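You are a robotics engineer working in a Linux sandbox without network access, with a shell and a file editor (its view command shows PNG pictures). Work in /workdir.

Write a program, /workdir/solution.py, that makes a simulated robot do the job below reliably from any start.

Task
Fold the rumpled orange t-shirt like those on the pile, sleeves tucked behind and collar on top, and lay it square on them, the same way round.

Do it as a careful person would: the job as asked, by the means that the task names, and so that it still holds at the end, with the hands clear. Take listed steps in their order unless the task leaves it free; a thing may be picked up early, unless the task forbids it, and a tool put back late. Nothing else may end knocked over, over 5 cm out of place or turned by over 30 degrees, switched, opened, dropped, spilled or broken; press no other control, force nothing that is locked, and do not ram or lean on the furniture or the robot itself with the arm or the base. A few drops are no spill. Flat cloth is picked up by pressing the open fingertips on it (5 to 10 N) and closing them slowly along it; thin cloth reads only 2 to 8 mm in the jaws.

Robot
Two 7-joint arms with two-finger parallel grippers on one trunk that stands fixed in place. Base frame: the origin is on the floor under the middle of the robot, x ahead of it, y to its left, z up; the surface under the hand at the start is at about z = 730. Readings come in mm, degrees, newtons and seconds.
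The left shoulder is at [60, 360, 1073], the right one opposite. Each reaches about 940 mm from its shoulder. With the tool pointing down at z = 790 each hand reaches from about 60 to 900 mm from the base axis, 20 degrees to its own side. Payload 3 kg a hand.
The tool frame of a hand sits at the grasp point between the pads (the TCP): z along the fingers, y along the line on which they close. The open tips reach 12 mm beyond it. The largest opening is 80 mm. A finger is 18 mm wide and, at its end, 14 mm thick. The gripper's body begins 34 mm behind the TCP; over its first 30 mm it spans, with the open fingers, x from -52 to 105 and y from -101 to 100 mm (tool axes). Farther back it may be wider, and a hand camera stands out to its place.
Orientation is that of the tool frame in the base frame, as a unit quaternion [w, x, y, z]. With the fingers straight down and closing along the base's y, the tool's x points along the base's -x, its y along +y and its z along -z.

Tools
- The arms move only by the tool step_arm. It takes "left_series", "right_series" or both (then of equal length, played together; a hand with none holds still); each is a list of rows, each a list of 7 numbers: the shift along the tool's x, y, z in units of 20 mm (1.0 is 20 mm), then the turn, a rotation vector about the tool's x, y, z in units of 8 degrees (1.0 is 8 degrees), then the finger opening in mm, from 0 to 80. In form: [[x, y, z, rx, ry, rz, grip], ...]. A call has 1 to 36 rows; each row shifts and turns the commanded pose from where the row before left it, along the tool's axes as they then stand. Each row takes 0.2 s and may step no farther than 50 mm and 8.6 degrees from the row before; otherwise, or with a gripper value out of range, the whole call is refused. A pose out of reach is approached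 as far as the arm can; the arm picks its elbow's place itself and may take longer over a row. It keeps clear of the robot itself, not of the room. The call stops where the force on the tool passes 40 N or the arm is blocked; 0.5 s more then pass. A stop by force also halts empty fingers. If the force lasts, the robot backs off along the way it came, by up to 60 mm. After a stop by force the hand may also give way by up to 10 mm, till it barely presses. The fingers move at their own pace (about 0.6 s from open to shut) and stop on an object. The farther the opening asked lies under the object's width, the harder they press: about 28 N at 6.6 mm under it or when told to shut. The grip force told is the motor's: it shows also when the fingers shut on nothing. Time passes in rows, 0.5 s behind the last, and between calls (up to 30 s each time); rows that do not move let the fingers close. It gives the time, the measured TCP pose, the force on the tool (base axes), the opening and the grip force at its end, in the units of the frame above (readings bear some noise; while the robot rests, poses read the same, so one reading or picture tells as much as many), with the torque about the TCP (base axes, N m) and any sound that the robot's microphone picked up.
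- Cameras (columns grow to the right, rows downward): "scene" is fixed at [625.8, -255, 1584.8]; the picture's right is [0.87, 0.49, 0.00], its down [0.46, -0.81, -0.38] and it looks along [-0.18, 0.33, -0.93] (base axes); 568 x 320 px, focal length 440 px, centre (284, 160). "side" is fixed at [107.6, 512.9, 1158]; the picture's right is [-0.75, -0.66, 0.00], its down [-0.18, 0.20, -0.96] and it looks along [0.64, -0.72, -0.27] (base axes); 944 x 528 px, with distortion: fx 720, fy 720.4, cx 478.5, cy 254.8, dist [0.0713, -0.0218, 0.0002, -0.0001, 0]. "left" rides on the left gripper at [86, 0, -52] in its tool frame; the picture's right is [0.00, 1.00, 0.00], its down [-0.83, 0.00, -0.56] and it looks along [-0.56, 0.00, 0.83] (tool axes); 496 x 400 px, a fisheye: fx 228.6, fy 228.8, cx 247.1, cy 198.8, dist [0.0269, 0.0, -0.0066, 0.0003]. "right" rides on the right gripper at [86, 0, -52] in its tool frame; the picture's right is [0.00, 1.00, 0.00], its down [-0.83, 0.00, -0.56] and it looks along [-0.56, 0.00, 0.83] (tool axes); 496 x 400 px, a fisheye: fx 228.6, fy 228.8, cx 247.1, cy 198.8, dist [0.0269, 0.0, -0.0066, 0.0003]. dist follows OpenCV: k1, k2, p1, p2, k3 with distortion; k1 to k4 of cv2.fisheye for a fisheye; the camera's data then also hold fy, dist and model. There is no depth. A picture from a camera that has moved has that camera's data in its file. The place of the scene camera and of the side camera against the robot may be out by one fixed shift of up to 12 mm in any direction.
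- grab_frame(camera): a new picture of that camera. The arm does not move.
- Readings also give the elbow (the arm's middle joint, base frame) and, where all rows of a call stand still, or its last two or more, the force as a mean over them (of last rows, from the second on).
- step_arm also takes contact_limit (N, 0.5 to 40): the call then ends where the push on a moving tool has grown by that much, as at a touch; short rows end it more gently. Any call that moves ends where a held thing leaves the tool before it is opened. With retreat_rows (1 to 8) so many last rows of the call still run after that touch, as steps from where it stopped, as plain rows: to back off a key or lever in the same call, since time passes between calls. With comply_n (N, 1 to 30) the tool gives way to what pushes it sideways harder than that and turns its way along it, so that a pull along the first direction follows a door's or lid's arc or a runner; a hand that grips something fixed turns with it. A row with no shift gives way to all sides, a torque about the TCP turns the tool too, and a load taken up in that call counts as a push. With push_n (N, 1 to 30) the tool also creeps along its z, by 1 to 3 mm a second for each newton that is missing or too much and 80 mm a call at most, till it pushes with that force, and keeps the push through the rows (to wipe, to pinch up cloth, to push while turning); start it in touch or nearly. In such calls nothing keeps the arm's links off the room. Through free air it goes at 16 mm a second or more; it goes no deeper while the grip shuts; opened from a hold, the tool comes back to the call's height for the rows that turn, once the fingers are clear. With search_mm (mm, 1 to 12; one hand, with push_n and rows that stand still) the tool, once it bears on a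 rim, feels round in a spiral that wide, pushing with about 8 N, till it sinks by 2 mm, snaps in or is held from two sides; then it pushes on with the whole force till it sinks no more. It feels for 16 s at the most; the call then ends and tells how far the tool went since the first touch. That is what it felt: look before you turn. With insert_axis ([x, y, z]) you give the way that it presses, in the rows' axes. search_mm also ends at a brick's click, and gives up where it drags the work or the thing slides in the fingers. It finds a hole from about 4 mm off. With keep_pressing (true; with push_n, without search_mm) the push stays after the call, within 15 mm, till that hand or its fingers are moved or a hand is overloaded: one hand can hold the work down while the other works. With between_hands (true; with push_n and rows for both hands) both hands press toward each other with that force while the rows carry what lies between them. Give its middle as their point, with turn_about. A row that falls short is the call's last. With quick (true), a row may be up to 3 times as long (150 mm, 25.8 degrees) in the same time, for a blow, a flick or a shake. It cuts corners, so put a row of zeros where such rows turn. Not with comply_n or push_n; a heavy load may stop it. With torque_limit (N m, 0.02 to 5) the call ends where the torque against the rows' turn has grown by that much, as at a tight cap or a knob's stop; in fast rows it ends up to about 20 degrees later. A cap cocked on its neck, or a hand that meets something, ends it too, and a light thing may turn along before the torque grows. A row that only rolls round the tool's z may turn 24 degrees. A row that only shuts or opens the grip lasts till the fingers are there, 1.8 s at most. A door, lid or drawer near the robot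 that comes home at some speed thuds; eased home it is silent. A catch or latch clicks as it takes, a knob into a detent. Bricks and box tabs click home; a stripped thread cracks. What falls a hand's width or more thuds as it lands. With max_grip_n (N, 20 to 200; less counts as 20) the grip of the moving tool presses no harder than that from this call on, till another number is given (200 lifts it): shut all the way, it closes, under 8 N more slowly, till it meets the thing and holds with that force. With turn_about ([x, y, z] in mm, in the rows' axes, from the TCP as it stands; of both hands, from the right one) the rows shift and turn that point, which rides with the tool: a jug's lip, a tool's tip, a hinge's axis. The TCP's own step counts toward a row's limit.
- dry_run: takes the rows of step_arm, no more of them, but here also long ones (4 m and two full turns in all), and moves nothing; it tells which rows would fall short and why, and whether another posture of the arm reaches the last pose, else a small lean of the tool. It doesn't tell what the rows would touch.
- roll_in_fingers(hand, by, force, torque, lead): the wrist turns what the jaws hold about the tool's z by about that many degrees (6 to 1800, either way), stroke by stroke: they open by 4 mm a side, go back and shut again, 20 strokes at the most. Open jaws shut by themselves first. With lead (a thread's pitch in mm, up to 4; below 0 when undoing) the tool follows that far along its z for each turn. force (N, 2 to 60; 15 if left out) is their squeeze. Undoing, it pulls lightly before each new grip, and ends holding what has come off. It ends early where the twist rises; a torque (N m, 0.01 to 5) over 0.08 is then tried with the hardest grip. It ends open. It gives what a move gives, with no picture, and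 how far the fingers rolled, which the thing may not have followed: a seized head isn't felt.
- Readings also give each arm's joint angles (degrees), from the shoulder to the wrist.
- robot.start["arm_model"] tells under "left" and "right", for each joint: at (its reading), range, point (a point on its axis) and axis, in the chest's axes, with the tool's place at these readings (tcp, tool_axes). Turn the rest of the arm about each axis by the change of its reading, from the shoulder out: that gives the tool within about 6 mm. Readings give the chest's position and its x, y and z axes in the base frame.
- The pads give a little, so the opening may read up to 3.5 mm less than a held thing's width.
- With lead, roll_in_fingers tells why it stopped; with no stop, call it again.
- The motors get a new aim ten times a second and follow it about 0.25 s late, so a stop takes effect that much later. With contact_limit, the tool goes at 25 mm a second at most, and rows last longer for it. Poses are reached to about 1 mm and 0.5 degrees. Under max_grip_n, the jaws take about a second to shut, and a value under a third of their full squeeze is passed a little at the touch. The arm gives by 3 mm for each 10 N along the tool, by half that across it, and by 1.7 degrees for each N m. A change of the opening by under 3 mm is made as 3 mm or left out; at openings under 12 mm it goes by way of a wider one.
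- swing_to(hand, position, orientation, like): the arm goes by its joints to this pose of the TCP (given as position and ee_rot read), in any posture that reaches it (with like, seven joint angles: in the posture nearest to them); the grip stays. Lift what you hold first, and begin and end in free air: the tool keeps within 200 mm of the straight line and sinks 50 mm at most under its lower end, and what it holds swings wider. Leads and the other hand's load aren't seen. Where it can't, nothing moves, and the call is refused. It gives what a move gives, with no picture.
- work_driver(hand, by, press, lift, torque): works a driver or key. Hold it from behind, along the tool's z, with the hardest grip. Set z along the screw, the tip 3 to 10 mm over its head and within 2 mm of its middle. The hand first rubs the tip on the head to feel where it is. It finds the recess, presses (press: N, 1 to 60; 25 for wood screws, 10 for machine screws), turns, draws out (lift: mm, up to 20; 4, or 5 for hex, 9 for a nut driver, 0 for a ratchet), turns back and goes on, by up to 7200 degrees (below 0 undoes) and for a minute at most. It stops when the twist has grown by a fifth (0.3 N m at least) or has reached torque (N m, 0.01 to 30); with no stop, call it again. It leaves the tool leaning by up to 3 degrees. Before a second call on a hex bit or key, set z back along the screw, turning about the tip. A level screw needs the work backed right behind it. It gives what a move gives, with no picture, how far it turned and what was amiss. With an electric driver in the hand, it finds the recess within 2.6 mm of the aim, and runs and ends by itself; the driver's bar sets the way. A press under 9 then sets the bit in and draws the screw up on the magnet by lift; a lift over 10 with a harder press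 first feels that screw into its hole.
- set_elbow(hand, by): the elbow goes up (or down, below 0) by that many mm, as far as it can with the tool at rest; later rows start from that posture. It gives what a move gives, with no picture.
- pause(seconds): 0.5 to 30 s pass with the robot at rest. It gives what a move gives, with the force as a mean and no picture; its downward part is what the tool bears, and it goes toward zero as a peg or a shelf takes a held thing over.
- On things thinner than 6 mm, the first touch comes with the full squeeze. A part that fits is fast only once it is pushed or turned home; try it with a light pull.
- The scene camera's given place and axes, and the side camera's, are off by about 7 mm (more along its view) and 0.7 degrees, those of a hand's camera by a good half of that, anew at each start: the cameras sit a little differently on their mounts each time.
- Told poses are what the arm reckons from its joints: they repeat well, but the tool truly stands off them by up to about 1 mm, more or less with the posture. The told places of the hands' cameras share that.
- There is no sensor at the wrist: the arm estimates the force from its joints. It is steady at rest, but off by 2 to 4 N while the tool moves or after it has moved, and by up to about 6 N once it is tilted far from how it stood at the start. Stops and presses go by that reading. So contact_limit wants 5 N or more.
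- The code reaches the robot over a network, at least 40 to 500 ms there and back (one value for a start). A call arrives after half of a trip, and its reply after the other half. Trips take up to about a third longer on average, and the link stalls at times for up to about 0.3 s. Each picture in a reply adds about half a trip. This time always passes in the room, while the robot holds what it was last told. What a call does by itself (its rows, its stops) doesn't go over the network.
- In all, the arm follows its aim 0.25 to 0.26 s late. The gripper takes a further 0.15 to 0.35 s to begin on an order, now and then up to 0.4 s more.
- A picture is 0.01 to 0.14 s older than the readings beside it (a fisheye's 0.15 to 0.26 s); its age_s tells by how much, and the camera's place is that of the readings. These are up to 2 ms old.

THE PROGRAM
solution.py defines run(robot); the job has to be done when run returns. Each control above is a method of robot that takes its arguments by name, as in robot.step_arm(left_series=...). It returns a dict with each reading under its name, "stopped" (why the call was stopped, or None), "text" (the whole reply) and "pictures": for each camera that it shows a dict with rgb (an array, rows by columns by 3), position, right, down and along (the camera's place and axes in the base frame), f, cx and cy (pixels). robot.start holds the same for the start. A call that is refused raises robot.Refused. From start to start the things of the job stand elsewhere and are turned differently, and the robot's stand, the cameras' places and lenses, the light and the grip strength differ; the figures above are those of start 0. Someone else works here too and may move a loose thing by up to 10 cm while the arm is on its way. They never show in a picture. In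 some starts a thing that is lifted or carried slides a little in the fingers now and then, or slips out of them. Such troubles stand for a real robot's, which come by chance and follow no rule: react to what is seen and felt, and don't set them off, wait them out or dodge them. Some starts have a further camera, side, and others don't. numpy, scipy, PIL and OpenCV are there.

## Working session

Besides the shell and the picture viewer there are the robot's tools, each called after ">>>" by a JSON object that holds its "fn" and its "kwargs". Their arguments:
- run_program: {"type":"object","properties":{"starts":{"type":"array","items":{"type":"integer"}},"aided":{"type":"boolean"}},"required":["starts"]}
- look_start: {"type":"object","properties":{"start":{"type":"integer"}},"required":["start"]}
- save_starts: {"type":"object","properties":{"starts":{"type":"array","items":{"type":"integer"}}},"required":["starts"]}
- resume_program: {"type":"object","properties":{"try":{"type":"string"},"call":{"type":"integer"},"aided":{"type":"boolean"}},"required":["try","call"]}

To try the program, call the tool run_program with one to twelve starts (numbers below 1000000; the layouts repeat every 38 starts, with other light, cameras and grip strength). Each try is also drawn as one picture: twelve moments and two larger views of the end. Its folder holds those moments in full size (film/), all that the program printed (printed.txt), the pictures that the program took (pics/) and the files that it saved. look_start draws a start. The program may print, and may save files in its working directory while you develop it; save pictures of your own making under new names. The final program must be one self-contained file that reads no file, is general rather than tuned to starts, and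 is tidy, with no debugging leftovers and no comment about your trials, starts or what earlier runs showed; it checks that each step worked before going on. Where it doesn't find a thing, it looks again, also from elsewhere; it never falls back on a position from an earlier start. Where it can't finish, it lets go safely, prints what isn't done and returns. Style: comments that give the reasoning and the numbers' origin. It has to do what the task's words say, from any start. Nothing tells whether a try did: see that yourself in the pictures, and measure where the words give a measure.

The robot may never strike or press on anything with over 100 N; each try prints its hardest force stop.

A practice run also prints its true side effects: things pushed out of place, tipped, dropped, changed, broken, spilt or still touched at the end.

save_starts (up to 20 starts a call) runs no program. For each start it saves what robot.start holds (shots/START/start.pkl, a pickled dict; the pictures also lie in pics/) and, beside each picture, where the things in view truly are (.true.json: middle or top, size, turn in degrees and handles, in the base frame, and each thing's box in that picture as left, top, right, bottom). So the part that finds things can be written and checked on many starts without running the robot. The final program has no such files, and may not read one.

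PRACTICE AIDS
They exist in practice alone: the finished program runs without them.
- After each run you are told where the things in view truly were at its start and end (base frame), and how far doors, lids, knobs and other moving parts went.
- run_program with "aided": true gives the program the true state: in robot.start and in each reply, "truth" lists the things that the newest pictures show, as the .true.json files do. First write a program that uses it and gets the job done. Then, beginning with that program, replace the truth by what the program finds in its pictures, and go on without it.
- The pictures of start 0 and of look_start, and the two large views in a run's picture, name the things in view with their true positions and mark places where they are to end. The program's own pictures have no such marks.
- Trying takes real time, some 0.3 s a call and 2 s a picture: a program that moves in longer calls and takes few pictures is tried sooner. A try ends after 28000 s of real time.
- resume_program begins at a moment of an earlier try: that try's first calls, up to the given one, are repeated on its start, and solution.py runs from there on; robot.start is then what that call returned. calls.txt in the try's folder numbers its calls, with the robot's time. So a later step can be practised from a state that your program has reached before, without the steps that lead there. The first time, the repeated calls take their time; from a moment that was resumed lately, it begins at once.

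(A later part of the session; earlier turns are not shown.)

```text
 1126], [355, 274, 1130], [350, 277, 1125], [355, -266, 1126]] top_z=1134 own_corners=[[329, -51, 878], [355, -266, 1126], [371, -107, 776], [355, 274, 1130]] lies_open=0.22 neck=[357, 151, 890]
#16 pic side corners=[[355, -266, 1126], [355, 274, 1130], [350, 277, 1125], [355, -266, 1126]] top_z=1134 own_corners=[[324, -51, 878], [355, -266, 1126], [368, -107, 776], [355, 274, 1130]] lies_open=0.22 neck=[351, 151, 890]
#17 [373s t=32.8] step_arm 12  | l [674.1, 249.8, 859.2] F[0.3, 1.3, -0.2] w3.6 | r [673.5, -248.7, 858.5] F[-2.4, -1.9, -1.6] w2.8 
#18 pic left corners=[[675, -265, 857], [675, 273, 859], [532, 206, 732], [404, -123, 732]] top_z=865 own_corners=[[496, -52, 752], [675, -265, 857], [403, -112, 731], [675, 273, 859]] lies_open=0.53 neck=[501, 153, 732]
#19 pic right corners=[[675, -265, 857], [675, 273, 860], [532, 206, 732], [404, -123, 732]] top_z=865 own_corners=[[496, -51, 752], [675, -265, 857], [403, -112, 731], [675, 273, 860]] lies_open=0.53 neck=[501, 153, 732]
#20 [401s t=34.9] step_arm 3  | l [675.4, 227.8, 826.3] F[1.4, 0.5, 2.6] w3.6 | r [674.1, -250.1, 833.1] F[-0.9, -1.6, -1.8] w2.8 stopped in row 3 (left hand): the force on the tool passed its limit at 40 N (the readings are from after the stop); the commanded pose is now the measured one
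Traceback (most recent call last):
  File "solution.py", line 421, in run
    _run(_Log(robot))
    ~~~~^^^^^^^^^^^^^
  File "solution.py", line 386, in run
    job.unfold(*job.survey())
    ~~~~~~~~~~^^^^^^^^^^^^^^^
  File "solution.py", line 356, in unfold
    arms.move({'left': [dict(y=yc + 200, z=T + 50)], 'right': [dict(z=T + 70)]})
    ~~~~~~~~~^^^^^^^^^^^^^^^^^^^^^^^^^^^^^^^^^^^^^^^^^^^^^^^^^^^^^^^^^^^^^^^^^^^
  File "solution.py", line 132, in move
    self._play({h: (p[first:first + 36], r[first:first + 36]) for h, (p, r) in paths.items()}, options)
    ~~~~~~~~~~^^^^^^^^^^^^^^^^^^^^^^^^^^^^^^^^^^^^^^^^^^^^^^^^^^^^^^^^^^^^^^^^^^^^^^^^^^^^^^^^^^^^^^^^^
  File "solution.py", line 155, in _play
    raise Trouble("a move fell short: %s" % (self.now["stopped"] or "out of reach"))
<run_path>.Trouble: a move fell short: stopped in row 3 (left hand): the force on the tool passed its limit at 40 N (the readings are from after the stop); the commanded pose is now the measured one

start 6: the program crashed; ended at 38 s after 20 calls; force stops 1, the hardest at 40 N; side effects: shirt is still touched; picture: runs/007_start6/film.png
truly, at the start (base frame, mm): orange t-shirt middle [441.0, -205.0, 756.0], its own corners (two of the hem, then the upper outer ends) [[393.0, -241.0, 736.0], [407.0, -189.0, 732.0], [458.0, -235.0, 731.0], [403.0, -63.0, 737.0]], the middle of its top edge [470.0, -158.0, 732.0], 21% lying open; folded orange t-shirt middle [484.0, -540.0, 761.0], turned -80.0 degrees; folded orange t-shirt middle [486.0, -541.0, 740.0], turned -83.0 degrees
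truly, at the end (base frame, mm): orange t-shirt middle [627.0, -18.0, 795.0], its own corners (two of the hem, then the upper outer ends) [[511.0, -12.0, 739.0], [667.0, -225.0, 810.0], [521.0, -171.0, 731.0], [671.0, 250.0, 816.0]], the middle of its top edge [561.0, 109.0, 738.0], 34% lying open; wash basket middle [745.0, 260.0, 795.0], turned -90.0 degrees; folded orange t-shirt middle [484.0, -540.0, 761.0], turned -80.0 degrees; folded orange t-shirt middle [486.0, -541.0, 740.0], turned -83.0 degrees
-270, 1117], [351, 271, 1119], [342, 268, 1128], [348, -270, 1117]] top_z=1134 own_corners=[[335, -45, 869], [346, -224, 1104], [358, -199, 877], [351, 271, 1119]] lies_open=0.14 neck=[353, 80, 905]
#16 pic side corners=[[348, -270, 1117], [351, 271, 1119], [342, 268, 1128], [348, -270, 1117]] top_z=1134 own_corners=[[339, -46, 870], [346, -224, 1104], [368, -199, 877], [351, 271, 1119]] lies_open=0.15 neck=[357, 80, 905]
#17 [422s t=35.0] step_arm 12  | l [670.7, 250.9, 860.3] F[0.3, -0.1, 1.0] w3.6 | r [670.7, -250.6, 860.0] F[-0.8, 1.1, 1.1] w6.5 
#18 pic left corners=[[668, -271, 851], [671, 273, 851], [615, 226, 860], [522, -193, 739]] top_z=886 own_corners=[[507, -25, 738], [666, -225, 839], [522, -181, 731], [671, 273, 851]] lies_open=0.35 neck=[554, 100, 732]
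#19 pic right corners=[[668, -271, 851], [671, 272, 851], [615, 226, 860], [522, -193, 739]] top_z=886 own_corners=[[507, -25, 737], [666, -225, 839], [522, -181, 731], [671, 272, 851]] lies_open=0.35 neck=[554, 100, 732]
#20 [467s t=37.6] step_arm 3  | l [670.8, 227.5, 826.0] F[0.3, 0.2, -0.3] w3.6 | r [670.4, -251.7, 832.0] F[-0.4, 1.2, 1.1] w6.5 stopped in row 3 (left hand): the force on the tool passed its limit at 40 N (the readings are from after the stop); the commanded pose is now the measured one
Traceback (most recent call last):
  File "solution.py", line 421, in run
    _run(_Log(robot))
    ~~~~^^^^^^^^^^^^^
  File "solution.py", line 386, in run
    job.unfold(*job.survey())
    ~~~~~~~~~~^^^^^^^^^^^^^^^
  File "solution.py", line 356, in unfold
    arms.move({'left': [dict(y=yc + 200, z=T + 50)], 'right': [dict(z=T + 70)]})
    ~~~~~~~~~^^^^^^^^^^^^^^^^^^^^^^^^^^^^^^^^^^^^^^^^^^^^^^^^^^^^^^^^^^^^^^^^^^^
  File "solution.py", line 132, in move
    self._play({h: (p[first:first + 36], r[first:first + 36]) for h, (p, r) in paths.items()}, options)
    ~~~~~~~~~~^^^^^^^^^^^^^^^^^^^^^^^^^^^^^^^^^^^^^^^^^^^^^^^^^^^^^^^^^^^^^^^^^^^^^^^^^^^^^^^^^^^^^^^^^
  File "solution.py", line 155, in _play
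    raise Trouble("a move fell short: %s" % (self.now["stopped"] or "out of reach"))
<run_path>.Trouble: a move fell short: stopped in row 3 (left hand): the force on the tool passed its limit at 40 N (the readings are from after the stop); the commanded pose is now the measured one

start 7: the program crashed; ended at 32 s after 20 calls; force stops 1, the hardest at 40 N; side effects: shirt is still touched; picture: runs/007_start7/film.png
truly, at the start (base frame, mm): orange t-shirt middle [606.0, -45.0, 756.0], its own corners (two of the hem, then the upper outer ends) [[546.0, -48.0, 736.0], [587.0, -13.0, 732.0], [603.0, -80.0, 731.0], [654.0, 93.0, 737.0]], the middle of its top edge [656.0, -23.0, 732.0], 20% lying open; folded orange t-shirt middle [614.0, -321.0, 761.0], turned -121.0 degrees; folded orange t-shirt middle [609.0, -323.0, 740.0], turned -123.0 degrees
truly, at the end (base frame, mm): orange t-shirt middle [757.0, 18.0, 762.0], its own corners (two of the hem, then the upper outer ends) [[614.0, 29.0, 732.0], [801.0, -175.0, 769.0], [666.0, -159.0, 731.0], [777.0, 322.0, 819.0]], the middle of its top edge [685.0, 118.0, 732.0], 34% lying open; folded orange t-shirt middle [614.0, -321.0, 761.0], turned -121.0 degrees; folded orange t-shirt middle [609.0, -323.0, 740.0], turned -123.0 degrees; wash basket middle [946.0, 459.0, 795.0], turned -90.0 degrees
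, 1075], [456, 341, 1122], [447, 336, 1129], [446, -200, 1106]] top_z=1135 own_corners=[[452, 27, 871], [483, -173, 1064], [487, -153, 914], [456, 341, 1122]] lies_open=0.15 neck=[466, 124, 929]
#16 pic side corners=[[491, -181, 1075], [456, 341, 1122], [447, 336, 1129], [446, -200, 1106]] top_z=1135 own_corners=[[448, 27, 872], [483, -172, 1064], [479, -153, 913], [456, 341, 1122]] lies_open=0.14 neck=[467, 124, 930]
#17 [353s t=30.7] step_arm 12  | l [774.4, 311.4, 859.9] F[-0.4, -2.3, -0.2] w3.6 | r [774.0, -188.7, 859.8] F[-0.5, -0.4, -1.4] w6.4 
#18 pic left corners=[[808, -183, 805], [777, 340, 852], [767, 335, 859], [664, -169, 737]] top_z=868 own_corners=[[613, 28, 732], [799, -174, 794], [667, -157, 731], [777, 340, 852]] lies_open=0.31 neck=[681, 122, 732]
#19 pic right corners=[[808, -183, 805], [777, 340, 852], [767, 335, 859], [664, -169, 737]] top_z=868 own_corners=[[613, 28, 732], [799, -174, 794], [667, -157, 731], [777, 340, 852]] lies_open=0.31 neck=[682, 122, 732]
#20 [376s t=32.2] step_arm 3  | l [775.0, 293.3, 825.9] F[-0.6, -0.6, 3.4] w3.6 | r [775.3, -186.5, 835.9] F[-0.4, 0.3, -1.1] w6.4 stopped in row 3 (left hand): the force on the tool passed its limit at 40 N (the readings are from after the stop); the commanded pose is now the measured one
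Traceback (most recent call last):
  File "solution.py", line 421, in run
    _run(_Log(robot))
    ~~~~^^^^^^^^^^^^^
  File "solution.py", line 386, in run
    job.unfold(*job.survey())
    ~~~~~~~~~~^^^^^^^^^^^^^^^
  File "solution.py", line 356, in unfold
    arms.move({'left': [dict(y=yc + 200, z=T + 50)], 'right': [dict(z=T + 70)]})
    ~~~~~~~~~^^^^^^^^^^^^^^^^^^^^^^^^^^^^^^^^^^^^^^^^^^^^^^^^^^^^^^^^^^^^^^^^^^^
  File "solution.py", line 132, in move
    self._play({h: (p[first:first + 36], r[first:first + 36]) for h, (p, r) in paths.items()}, options)
    ~~~~~~~~~~^^^^^^^^^^^^^^^^^^^^^^^^^^^^^^^^^^^^^^^^^^^^^^^^^^^^^^^^^^^^^^^^^^^^^^^^^^^^^^^^^^^^^^^^^
  File "solution.py", line 155, in _play
    raise Trouble("a move fell short: %s" % (self.now["stopped"] or "out of reach"))
<run_path>.Trouble: a move fell short: stopped in row 3 (left hand): the force on the tool passed its limit at 40 N (the readings are from after the stop); the commanded pose is now the measured one

start 10: the program ran to its end; ended at 69 s after 34 calls; force stops 0; side effects: none; picture: runs/007_start10/film.png
truly, at the start (base frame, mm): orange t-shirt middle [430.0, 43.0, 756.0], its own corners (two of the hem, then the upper outer ends) [[376.0, 18.0, 736.0], [400.0, 66.0, 732.0], [441.0, 10.0, 731.0], [422.0, 189.0, 737.0]], the middle of its top edge [468.0, 83.0, 732.0], 21% lying open; folded orange t-shirt middle [381.0, -311.0, 761.0], turned -93.0 degrees; wash basket middle [745.0, 560.0, 795.0], turned -90.0 degrees; folded orange t-shirt middle [378.0, -322.0, 740.0], turned -96.0 degrees
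truly, at the end (base frame, mm): orange t-shirt middle [494.0, 65.0, 736.0], its own corners (two of the hem, then the upper outer ends) [[647.0, -101.0, 733.0], [336.0, -149.0, 744.0], [236.0, 194.0, 740.0], [765.0, 147.0, 733.0]], the middle of its top edge [508.0, 262.0, 732.0], 78% lying open; folded orange t-shirt middle [381.0, -311.0, 761.0], turned -93.0 degrees; folded orange t-shirt middle [378.0, -322.0, 740.0], turned -96.0 degrees
 312, 858]] lies_open=0.52 neck=[492, 202, 732]
#19 pic right corners=[[671, -220, 848], [669, 316, 859], [523, 253, 742], [393, -74, 732]] top_z=866 own_corners=[[479, 6, 751], [671, -220, 848], [392, -64, 731], [672, 312, 858]] lies_open=0.52 neck=[492, 202, 732]
#20 [524s t=36.5] step_arm 3  | l [670.0, 247.0, 779.7] F[-0.6, -0.2, 1.3] w4.0 | r [670.6, -203.3, 800.0] F[0.6, 1.0, 1.0] w3.6 
#21 [544s t=37.9] step_arm 1  | l [669.8, 246.9, 780.0] F[-0.3, -0.8, 0.5] w59.6 
#22 [565s t=40.7] step_arm 10  | l [439.5, 127.6, 1080.2] F[1.4, 0.6, 0.6] w79.6 
#23 pic left corners=[[697, 311, 741], [523, 255, 732], [393, -74, 732], [672, -220, 788]] top_z=800 own_corners=[[479, 6, 751], [672, -220, 788], [392, -64, 731], [696, 307, 731]] lies_open=0.59 neck=[492, 202, 732]
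tail2 [396. -68.] [-0.82582734 -0.56392305]
#24 [605s t=46.0] step_arm 20  | l [410.2, -56.2, 749.1] F[-0.7, 0.0, 0.9] w43.7 
#25 [611s t=47.2] step_arm 2  | l [412.6, -57.4, 745.0] F[-0.3, 1.0, 4.2] w43.7 
#26 [622s t=48.9] step_arm 2 {'push_n': 7} | l [413.1, -57.6, 744.7] F[-0.2, 0.5, 6.8] w4.8 
#27 [676s t=54.7] step_arm 25  | l [820.8, 193.7, 1274.7] F[-0.3, -2.7, 0.7] w3.4 | r [821.3, -163.4, 1189.1] F[-0.1, 2.0, 0.2] w4.0 
#28 pic side corners=[[895, -111, 906], [869, 200, 906], [805, 252, 1081], [814, -176, 1174]] top_z=1277 own_corners=[[881, -108, 896], [814, -176, 1174], [812, 207, 1263], [874, 139, 773]] lies_open=0.12 neck=[815, 232, 1027]
#29 [716s t=61.5] step_arm 21  | l [265.7, 193.7, 780.2] F[0.8, -0.8, 0.9] w3.4 | r [355.2, -162.5, 763.7] F[0.8, -0.7, 0.8] w3.8 
#30 pic side corners=[[650, -106, 743], [677, 208, 731], [249, 212, 774], [346, -175, 751]] top_z=781 own_corners=[[647, -101, 733], [346, -175, 751], [253, 207, 774], [765, 147, 733]] lies_open=0.77 neck=[508, 262, 732]
#31 [727s t=63.5] step_arm 1  | l [264.4, 191.6, 780.1] F[0.4, 0.9, 1.1] w50.4 | r [355.5, -162.4, 764.5] F[0.5, -0.5, 0.5] w50.4 
#32 [730s t=67.7] step_arm 11  | l [530.8, 253.9, 1129.5] F[-0.3, 0.1, 1.3] w80.0 | r [530.5, -179.7, 1130.8] F[-0.7, 1.7, -0.1] w80.0 
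#33 pic left corners=[[650, -106, 743], [565, 272, 732], [227, 189, 738], [343, -155, 749]] top_z=763 own_corners=[[647, -101, 733], [336, -149, 744], [236, 194, 740], [765, 147, 733]] lies_open=0.78 neck=[508, 262, 732]
#34 pic right corners=[[650, -106, 743], [565, 272, 732], [227, 189, 738], [343, -155, 749]] top_z=763 own_corners=[[647, -101, 733], [336, -149, 744], [236, 194, 740], [765, 147, 733]] lies_open=0.78 neck=[508, 262, 732]

start 11: the program crashed; ended at 42 s after 24 calls; force stops 0; side effects: shirt is still touched; picture: runs/007_start11/film.png
truly, at the start (base frame, mm): orange t-shirt middle [741.0, 81.0, 756.0], its own corners (two of the hem, then the upper outer ends) [[696.0, 42.0, 736.0], [706.0, 94.0, 732.0], [761.0, 52.0, 731.0], [693.0, 219.0, 737.0]], the middle of its top edge [767.0, 130.0, 732.0], 20% lying open; folded orange t-shirt middle [801.0, -301.0, 761.0], turned -118.0 degrees; folded orange t-shirt middle [795.0, -303.0, 740.0], turned -121.0 degrees
truly, at the end (base frame, mm): orange t-shirt middle [814.0, 81.0, 740.0], its own corners (two of the hem, then the upper outer ends) [[695.0, 30.0, 743.0], [881.0, -166.0, 787.0], [610.0, -34.0, 731.0], [902.0, 336.0, 737.0]], the middle of its top edge [710.0, 231.0, 732.0], 57% lying open; folded orange t-shirt middle [801.0, -301.0, 761.0], turned -118.0 degrees; folded orange t-shirt middle [795.0, -303.0, 740.0], turned -121.0 degrees
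83, 732], [611, -45, 732]] top_z=865 own_corners=[[695, 30, 742], [880, -164, 847], [610, -34, 731], [878, 348, 860]] lies_open=0.51 neck=[708, 231, 732]
#19 pic right corners=[[880, -181, 847], [883, 352, 858], [740, 283, 733], [611, -45, 732]] top_z=865 own_corners=[[695, 30, 742], [880, -164, 847], [610, -34, 731], [878, 348, 860]] lies_open=0.51 neck=[708, 231, 732]
#20 [439s t=33.9] step_arm 3  | l [878.2, 282.2, 781.1] F[0.8, 0.6, 1.6] w3.2 | r [878.4, -167.6, 800.0] F[2.8, 1.3, -2.2] w3.2 
#21 [458s t=35.2] step_arm 1  | l [878.4, 283.2, 779.3] F[-0.1, 0.4, 1.9] w59.5 
#22 [490s t=37.8] step_arm 10  | l [646.5, 163.2, 1078.2] F[-0.3, 0.6, 0.0] w79.6 
#23 pic left corners=[[909, 336, 734], [741, 283, 732], [611, -45, 732], [881, -183, 787]] top_z=803 own_corners=[[695, 30, 743], [880, -166, 787], [610, -34, 731], [902, 336, 737]] lies_open=0.57 neck=[710, 231, 732]
tail2 [614. -40.] [-0.78049667 -0.62515993]
#24 [534s t=42.0] step_arm 21  | l [630.8, 4.5, 875.8] F[0.9, 0.0, 0.3] w43.5  left hand out of reach, approached as far as the arm can: row 16 (row 16: the arm would meet the other arm; short by 10.0 mm and 4.0 degrees)
Traceback (most recent call last):
  File "solution.py", line 421, in run
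    _run(_Log(robot))
    ~~~~^^^^^^^^^^^^^
  File "solution.py", line 386, in run
    job.unfold(*job.survey())
    ~~~~~~~~~~^^^^^^^^^^^^^^^
  File "solution.py", line 366, in unfold
    self.pinch({'left': (tip - 20 * d, jaws_across('left', d))})
    ~~~~~~~~~~^^^^^^^^^^^^^^^^^^^^^^^^^^^^^^^^^^^^^^^^^^^^^^^^^^
  File "solution.py", line 311, in pinch
    arms.move({h: [dict(xy=p, z=z + 90, yaw=yaw, pitch=0, roll=0, grip=opening), dict(z=z + 8)] for h, (p, yaw) in spots.items()}, ease=1)
    ~~~~~~~~~^^^^^^^^^^^^^^^^^^^^^^^^^^^^^^^^^^^^^^^^^^^^^^^^^^^^^^^^^^^^^^^^^^^^^^^^^^^^^^^^^^^^^^^^^^^^^^^^^^^^^^^^^^^^^^^^^^^^^^^^^^^^^
  File "solution.py", line 132, in move
    self._play({h: (p[first:first + 36], r[first:first + 36]) for h, (p, r) in paths.items()}, options)
    ~~~~~~~~~~^^^^^^^^^^^^^^^^^^^^^^^^^^^^^^^^^^^^^^^^^^^^^^^^^^^^^^^^^^^^^^^^^^^^^^^^^^^^^^^^^^^^^^^^^
  File "solution.py", line 155, in _play
    raise Trouble("a move fell short: %s" % (self.now["stopped"] or "out of reach"))
<run_path>.Trouble: a move fell short: out of reach

start 13: the program crashed; ended at 36 s after 20 calls; force stops 1, the hardest at 40 N; side effects: wash basket is still touched; shirt is still touched; picture: runs/007_start13/film.png
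truly, at the start (base frame, mm): orange t-shirt middle [615.0, -205.0, 756.0], its own corners (two of the hem, then the upper outer ends) [[558.0, -219.0, 736.0], [591.0, -177.0, 732.0], [620.0, -239.0, 731.0], [635.0, -60.0, 737.0]], the middle of its top edge [661.0, -173.0, 732.0], 20% lying open; folded orange t-shirt middle [650.0, -586.0, 761.0], turned -74.0 degrees; folded orange t-shirt middle [652.0, -588.0, 740.0], turned -77.0 degrees
truly, at the end (base frame, mm): orange t-shirt middle [665.0, 8.0, 745.0], its own corners (two of the hem, then the upper outer ends) [[537.0, -46.0, 740.0], [746.0, -264.0, 813.0], [467.0, -106.0, 731.0], [747.0, 242.0, 827.0]], the middle of its top edge [568.0, 159.0, 732.0], 56% lying open; wash basket middle [901.0, 308.0, 795.0], turned -89.0 degrees; folded orange t-shirt middle [650.0, -586.0, 761.0], turned -74.0 degrees; folded orange t-shirt middle [652.0, -588.0, 740.0], turned -77.0 degrees
1, 1125], [428, 271, 1125], [425, -270, 1113], [425, -270, 1113]] top_z=1139 own_corners=[[400, -51, 857], [425, -262, 1105], [432, -103, 767], [428, 266, 1131]] lies_open=0.22 neck=[440, 154, 885]
#16 pic side corners=[[428, 271, 1125], [428, 271, 1125], [425, -270, 1113], [425, -270, 1113]] top_z=1139 own_corners=[[396, -50, 857], [425, -262, 1105], [426, -103, 767], [428, 266, 1131]] lies_open=0.22 neck=[432, 154, 885]
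#17 [367s t=33.7] step_arm 12  | l [747.1, 251.6, 861.0] F[-2.3, 0.5, 0.3] w3.1 | r [745.5, -248.7, 858.9] F[-0.3, 0.8, 1.2] w3.1 
#18 pic left corners=[[748, 272, 856], [601, 211, 732], [468, -117, 733], [745, -270, 847]] top_z=870 own_corners=[[538, -47, 740], [746, -262, 839], [467, -106, 731], [748, 268, 863]] lies_open=0.54 neck=[568, 159, 732]
#19 pic right corners=[[748, 272, 856], [601, 211, 732], [468, -117, 733], [746, -270, 848]] top_z=870 own_corners=[[538, -47, 740], [746, -262, 840], [467, -106, 731], [748, 268, 863]] lies_open=0.54 neck=[568, 159, 732]
#20 [394s t=35.8] step_arm 3  | l [747.0, 226.2, 825.7] F[0.8, 1.0, 1.7] w3.1 | r [745.8, -249.0, 833.0] F[1.1, -0.1, -0.4] w3.1 stopped in row 3 (left hand): the force on the tool passed its limit at 40 N (the readings are from after the stop); the commanded pose is now the measured one
Traceback (most recent call last):
  File "solution.py", line 421, in run
    _run(_Log(robot))
    ~~~~^^^^^^^^^^^^^
  File "solution.py", line 386, in run
    job.unfold(*job.survey())
    ~~~~~~~~~~^^^^^^^^^^^^^^^
  File "solution.py", line 356, in unfold
    arms.move({'left': [dict(y=yc + 200, z=T + 50)], 'right': [dict(z=T + 70)]})
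    ~~~~~~~~~^^^^^^^^^^^^^^^^^^^^^^^^^^^^^^^^^^^^^^^^^^^^^^^^^^^^^^^^^^^^^^^^^^^
  File "solution.py", line 132, in move
    self._play({h: (p[first:first + 36], r[first:first + 36]) for h, (p, r) in paths.items()}, options)
    ~~~~~~~~~~^^^^^^^^^^^^^^^^^^^^^^^^^^^^^^^^^^^^^^^^^^^^^^^^^^^^^^^^^^^^^^^^^^^^^^^^^^^^^^^^^^^^^^^^^
  File "solution.py", line 155, in _play
    raise Trouble("a move fell short: %s" % (self.now["stopped"] or "out of reach"))
<run_path>.Trouble: a move fell short: stopped in row 3 (left hand): the force on the tool passed its limit at 40 N (the readings are from after the stop); the commanded pose is now the measured one

start 16: the program crashed; ended at 53 s after 20 calls; force stops 1, the hardest at 44 N; side effects: wash basket is still touched; shirt is still touched; picture: runs/007_start16/film.png
truly, at the start (base frame, mm): orange t-shirt middle [721.0, -154.0, 756.0], its own corners (two of the hem, then the upper outer ends) [[661.0, -153.0, 736.0], [704.0, -121.0, 732.0], [716.0, -189.0, 731.0], [779.0, -20.0, 737.0]], the middle of its top edge [773.0, -136.0, 732.0], 20% lying open; folded orange t-shirt middle [568.0, -424.0, 761.0], turned -89.0 degrees; folded orange t-shirt middle [566.0, -433.0, 740.0], turned -92.0 degrees
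truly, at the end (base frame, mm): orange t-shirt middle [711.0, -21.0, 750.0], its own corners (two of the hem, then the upper outer ends) [[491.0, 146.0, 732.0], [502.0, -198.0, 738.0], [774.0, -247.0, 803.0], [787.0, 236.0, 810.0]], the middle of its top edge [773.0, -15.0, 732.0], 67% lying open; wash basket middle [947.0, 351.0, 795.0], turned -88.0 degrees; folded orange t-shirt middle [568.0, -424.0, 761.0], turned -89.0 degrees; folded orange t-shirt middle [566.0, -433.0, 740.0], turned -92.0 degrees
274, 1127], [453, 274, 1127], [450, -266, 1119], [455, -264, 1111]] top_z=1141 own_corners=[[459, 132, 766], [452, -187, 792], [453, -247, 1113], [455, 272, 1116]] lies_open=0.13 neck=[460, 0, 1006]
#16 pic side corners=[[455, -264, 1111], [453, 274, 1127], [453, 274, 1127], [450, -265, 1119]] top_z=1141 own_corners=[[454, 132, 766], [452, -187, 792], [453, -247, 1113], [455, 272, 1116]] lies_open=0.13 neck=[459, 0, 1006]
#17 [544s t=50.4] step_arm 12  | l [772.7, 249.7, 859.2] F[0.5, -1.2, -0.4] w3.9 | r [772.9, -250.3, 860.4] F[-0.7, 0.6, -1.3] w4.6 
#18 pic left corners=[[775, -265, 845], [772, 273, 857], [487, 144, 732], [503, -197, 739]] top_z=875 own_corners=[[487, 144, 732], [503, -197, 739], [773, -248, 847], [774, 271, 846]] lies_open=0.63 neck=[760, -2, 741]
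#19 pic right corners=[[775, -265, 845], [772, 273, 857], [487, 144, 732], [503, -197, 739]] top_z=875 own_corners=[[487, 144, 732], [503, -197, 739], [773, -248, 847], [774, 271, 846]] lies_open=0.63 neck=[760, -2, 741]
#20 [570s t=53.2] step_arm 3  | l [785.3, 215.1, 822.6] F[-0.2, 0.1, 1.0] w3.9 | r [774.9, -249.8, 815.8] F[1.0, 0.9, -1.9] w4.6 stopped in row 3 (left hand): the force on the tool passed its limit at 44 N (the readings are from after the stop); the commanded pose is now the measured one
Traceback (most recent call last):
  File "solution.py", line 421, in run
    _run(_Log(robot))
    ~~~~^^^^^^^^^^^^^
  File "solution.py", line 386, in run
    job.unfold(*job.survey())
    ~~~~~~~~~~^^^^^^^^^^^^^^^
  File "solution.py", line 356, in unfold
    arms.move({'left': [dict(y=yc + 200, z=T + 50)], 'right': [dict(z=T + 70)]})
    ~~~~~~~~~^^^^^^^^^^^^^^^^^^^^^^^^^^^^^^^^^^^^^^^^^^^^^^^^^^^^^^^^^^^^^^^^^^^
  File "solution.py", line 132, in move
    self._play({h: (p[first:first + 36], r[first:first + 36]) for h, (p, r) in paths.items()}, options)
    ~~~~~~~~~~^^^^^^^^^^^^^^^^^^^^^^^^^^^^^^^^^^^^^^^^^^^^^^^^^^^^^^^^^^^^^^^^^^^^^^^^^^^^^^^^^^^^^^^^^
  File "solution.py", line 155, in _play
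    raise Trouble("a move fell short: %s" % (self.now["stopped"] or "out of reach"))
<run_path>.Trouble: a move fell short: stopped in row 3 (left hand): the force on the tool passed its limit at 44 N (the readings are from after the stop); the commanded pose is now the measured one

start 26: the program crashed; ended at 41 s after 20 calls; force stops 1, the hardest at 40 N; side effects: wash basket is still touched; shirt is still touched; picture: runs/007_start26/film.png
truly, at the start (base frame, mm): orange t-shirt middle [557.0, 51.0, 756.0], its own corners (two of the hem, then the upper outer ends) [[499.0, 35.0, 736.0], [531.0, 79.0, 732.0], [562.0, 17.0, 731.0], [573.0, 197.0, 737.0]], the middle of its top edge [601.0, 85.0, 732.0], 20% lying open; folded orange t-shirt middle [479.0, -245.0, 761.0], turned -80.0 degrees; folded orange t-shirt middle [481.0, -246.0, 740.0], turned -83.0 degrees
truly, at the end (base frame, mm): orange t-shirt middle [597.0, 134.0, 759.0], its own corners (two of the hem, then the upper outer ends) [[489.0, 86.0, 750.0], [671.0, -132.0, 850.0], [396.0, 12.0, 731.0], [668.0, 401.0, 846.0]], the middle of its top edge [490.0, 279.0, 732.0], 55% lying open; wash basket middle [808.0, 512.0, 795.0], turned -87.0 degrees; folded orange t-shirt middle [479.0, -245.0, 761.0], turned -80.0 degrees; folded orange t-shirt middle [481.0, -246.0, 740.0], turned -83.0 degrees
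ners=[[347, 405, 1122], [339, 398, 1127], [352, -130, 1113], [352, -130, 1113]] top_z=1134 own_corners=[[332, 88, 868], [352, -129, 1123], [367, 14, 775], [347, 405, 1122]] lies_open=0.2 neck=[351, 279, 877]
#16 pic side corners=[[347, 405, 1122], [339, 398, 1127], [352, -130, 1113], [352, -130, 1113]] top_z=1134 own_corners=[[329, 88, 868], [352, -129, 1123], [361, 14, 775], [347, 405, 1122]] lies_open=0.21 neck=[349, 279, 877]
#17 [487s t=39.5] step_arm 12  | l [670.6, 374.5, 861.2] F[-1.7, -2.4, 0.1] w4.2 | r [669.9, -125.6, 860.9] F[-0.9, -0.2, 0.5] w3.6 
#18 pic left corners=[[667, 405, 854], [519, 332, 732], [397, 2, 732], [671, -133, 848]] top_z=868 own_corners=[[489, 86, 750], [671, -132, 858], [396, 12, 731], [667, 405, 854]] lies_open=0.54 neck=[489, 279, 732]
#19 pic right corners=[[667, 405, 854], [519, 332, 732], [397, 2, 732], [671, -133, 848]] top_z=868 own_corners=[[489, 86, 750], [671, -132, 858], [396, 12, 731], [667, 405, 854]] lies_open=0.54 neck=[489, 279, 732]
#20 [511s t=41.2] step_arm 3  | l [671.7, 370.7, 854.2] F[-0.2, -1.1, -0.9] w4.2 | r [670.2, -125.1, 852.7] F[0.0, -0.2, -2.0] w3.6 stopped in row 2 (left hand): the force on the tool passed its limit at 40 N (the readings are from after the stop); the commanded pose is now the measured one
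Traceback (most recent call last):
  File "solution.py", line 421, in run
    _run(_Log(robot))
    ~~~~^^^^^^^^^^^^^
  File "solution.py", line 386, in run
    job.unfold(*job.survey())
    ~~~~~~~~~~^^^^^^^^^^^^^^^
  File "solution.py", line 356, in unfold
    arms.move({'left': [dict(y=yc + 200, z=T + 50)], 'right': [dict(z=T + 70)]})
    ~~~~~~~~~^^^^^^^^^^^^^^^^^^^^^^^^^^^^^^^^^^^^^^^^^^^^^^^^^^^^^^^^^^^^^^^^^^^
  File "solution.py", line 132, in move
    self._play({h: (p[first:first + 36], r[first:first + 36]) for h, (p, r) in paths.items()}, options)
    ~~~~~~~~~~^^^^^^^^^^^^^^^^^^^^^^^^^^^^^^^^^^^^^^^^^^^^^^^^^^^^^^^^^^^^^^^^^^^^^^^^^^^^^^^^^^^^^^^^^
  File "solution.py", line 155, in _play
    raise Trouble("a move fell short: %s" % (self.now["stopped"] or "out of reach"))
<run_path>.Trouble: a move fell short: stopped in row 2 (left hand): the force on the tool passed its limit at 40 N (the readings are from after the stop); the commanded pose is now the measured one

start 28: the program crashed; ended at 34 s after 20 calls; force stops 1, the hardest at 40 N; side effects: shirt is still touched; picture: runs/007_start28/film.png
truly, at the start (base frame, mm): orange t-shirt middle [441.0, 58.0, 756.0], its own corners (two of the hem, then the upper outer ends) [[381.0, 55.0, 736.0], [422.0, 90.0, 732.0], [438.0, 23.0, 731.0], [490.0, 195.0, 737.0]], the middle of its top edge [491.0, 80.0, 732.0], 20% lying open; folded orange t-shirt middle [391.0, -209.0, 761.0], turned -102.0 degrees; folded orange t-shirt middle [388.0, -221.0, 740.0], turned -105.0 degrees
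truly, at the end (base frame, mm): orange t-shirt middle [656.0, 129.0, 794.0], its own corners (two of the hem, then the upper outer ends) [[524.0, 133.0, 733.0], [663.0, -84.0, 790.0], [590.0, -53.0, 731.0], [672.0, 400.0, 807.0]], the middle of its top edge [589.0, 227.0, 732.0], 29% lying open; wash basket middle [736.0, 534.0, 795.0], turned -84.0 degrees; folded orange t-shirt middle [391.0, -209.0, 761.0], turned -102.0 degrees; folded orange t-shirt middle [388.0, -221.0, 740.0], turned -105.0 degrees
rners=[[382, -80, 930], [350, 424, 1126], [345, 427, 1121], [347, -108, 1115]] top_z=1131 own_corners=[[337, 110, 874], [342, -82, 1085], [375, -69, 914], [349, 425, 1111]] lies_open=0.15 neck=[355, 208, 923]
#16 pic side corners=[[380, -80, 930], [350, 424, 1126], [345, 427, 1121], [347, -108, 1115]] top_z=1131 own_corners=[[336, 110, 874], [342, -82, 1085], [374, -69, 914], [349, 425, 1111]] lies_open=0.15 neck=[354, 208, 923]
#17 [404s t=32.3] step_arm 12  | l [670.2, 407.7, 860.6] F[-2.2, 1.0, 3.2] w3.1 | r [670.4, -92.7, 860.5] F[-2.0, 4.6, -0.2] w5.5 
#18 pic left corners=[[669, -111, 850], [670, 423, 857], [665, 426, 851], [587, -75, 740]] top_z=878 own_corners=[[519, 122, 734], [664, -85, 820], [583, -64, 731], [670, 422, 841]] lies_open=0.29 neck=[582, 214, 732]
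#19 pic right corners=[[669, -111, 851], [670, 423, 857], [665, 426, 851], [587, -75, 740]] top_z=878 own_corners=[[519, 122, 734], [664, -85, 821], [583, -64, 731], [670, 422, 841]] lies_open=0.29 neck=[582, 214, 732]
#20 [427s t=34.0] step_arm 3  | l [671.5, 386.3, 825.9] F[-1.0, 0.5, 1.1] w3.1 | r [670.4, -91.1, 830.4] F[1.6, 3.1, -1.3] w5.5 stopped in row 3 (left hand): the force on the tool passed its limit at 40 N (the readings are from after the stop); the commanded pose is now the measured one
Traceback (most recent call last):
  File "solution.py", line 421, in run
    _run(_Log(robot))
    ~~~~^^^^^^^^^^^^^
  File "solution.py", line 386, in run
    job.unfold(*job.survey())
    ~~~~~~~~~~^^^^^^^^^^^^^^^
  File "solution.py", line 356, in unfold
    arms.move({'left': [dict(y=yc + 200, z=T + 50)], 'right': [dict(z=T + 70)]})
    ~~~~~~~~~^^^^^^^^^^^^^^^^^^^^^^^^^^^^^^^^^^^^^^^^^^^^^^^^^^^^^^^^^^^^^^^^^^^
  File "solution.py", line 132, in move
    self._play({h: (p[first:first + 36], r[first:first + 36]) for h, (p, r) in paths.items()}, options)
    ~~~~~~~~~~^^^^^^^^^^^^^^^^^^^^^^^^^^^^^^^^^^^^^^^^^^^^^^^^^^^^^^^^^^^^^^^^^^^^^^^^^^^^^^^^^^^^^^^^^
  File "solution.py", line 155, in _play
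    raise Trouble("a move fell short: %s" % (self.now["stopped"] or "out of reach"))
<run_path>.Trouble: a move fell short: stopped in row 3 (left hand): the force on the tool passed its limit at 40 N (the readings are from after the stop); the commanded pose is now the measured one
```

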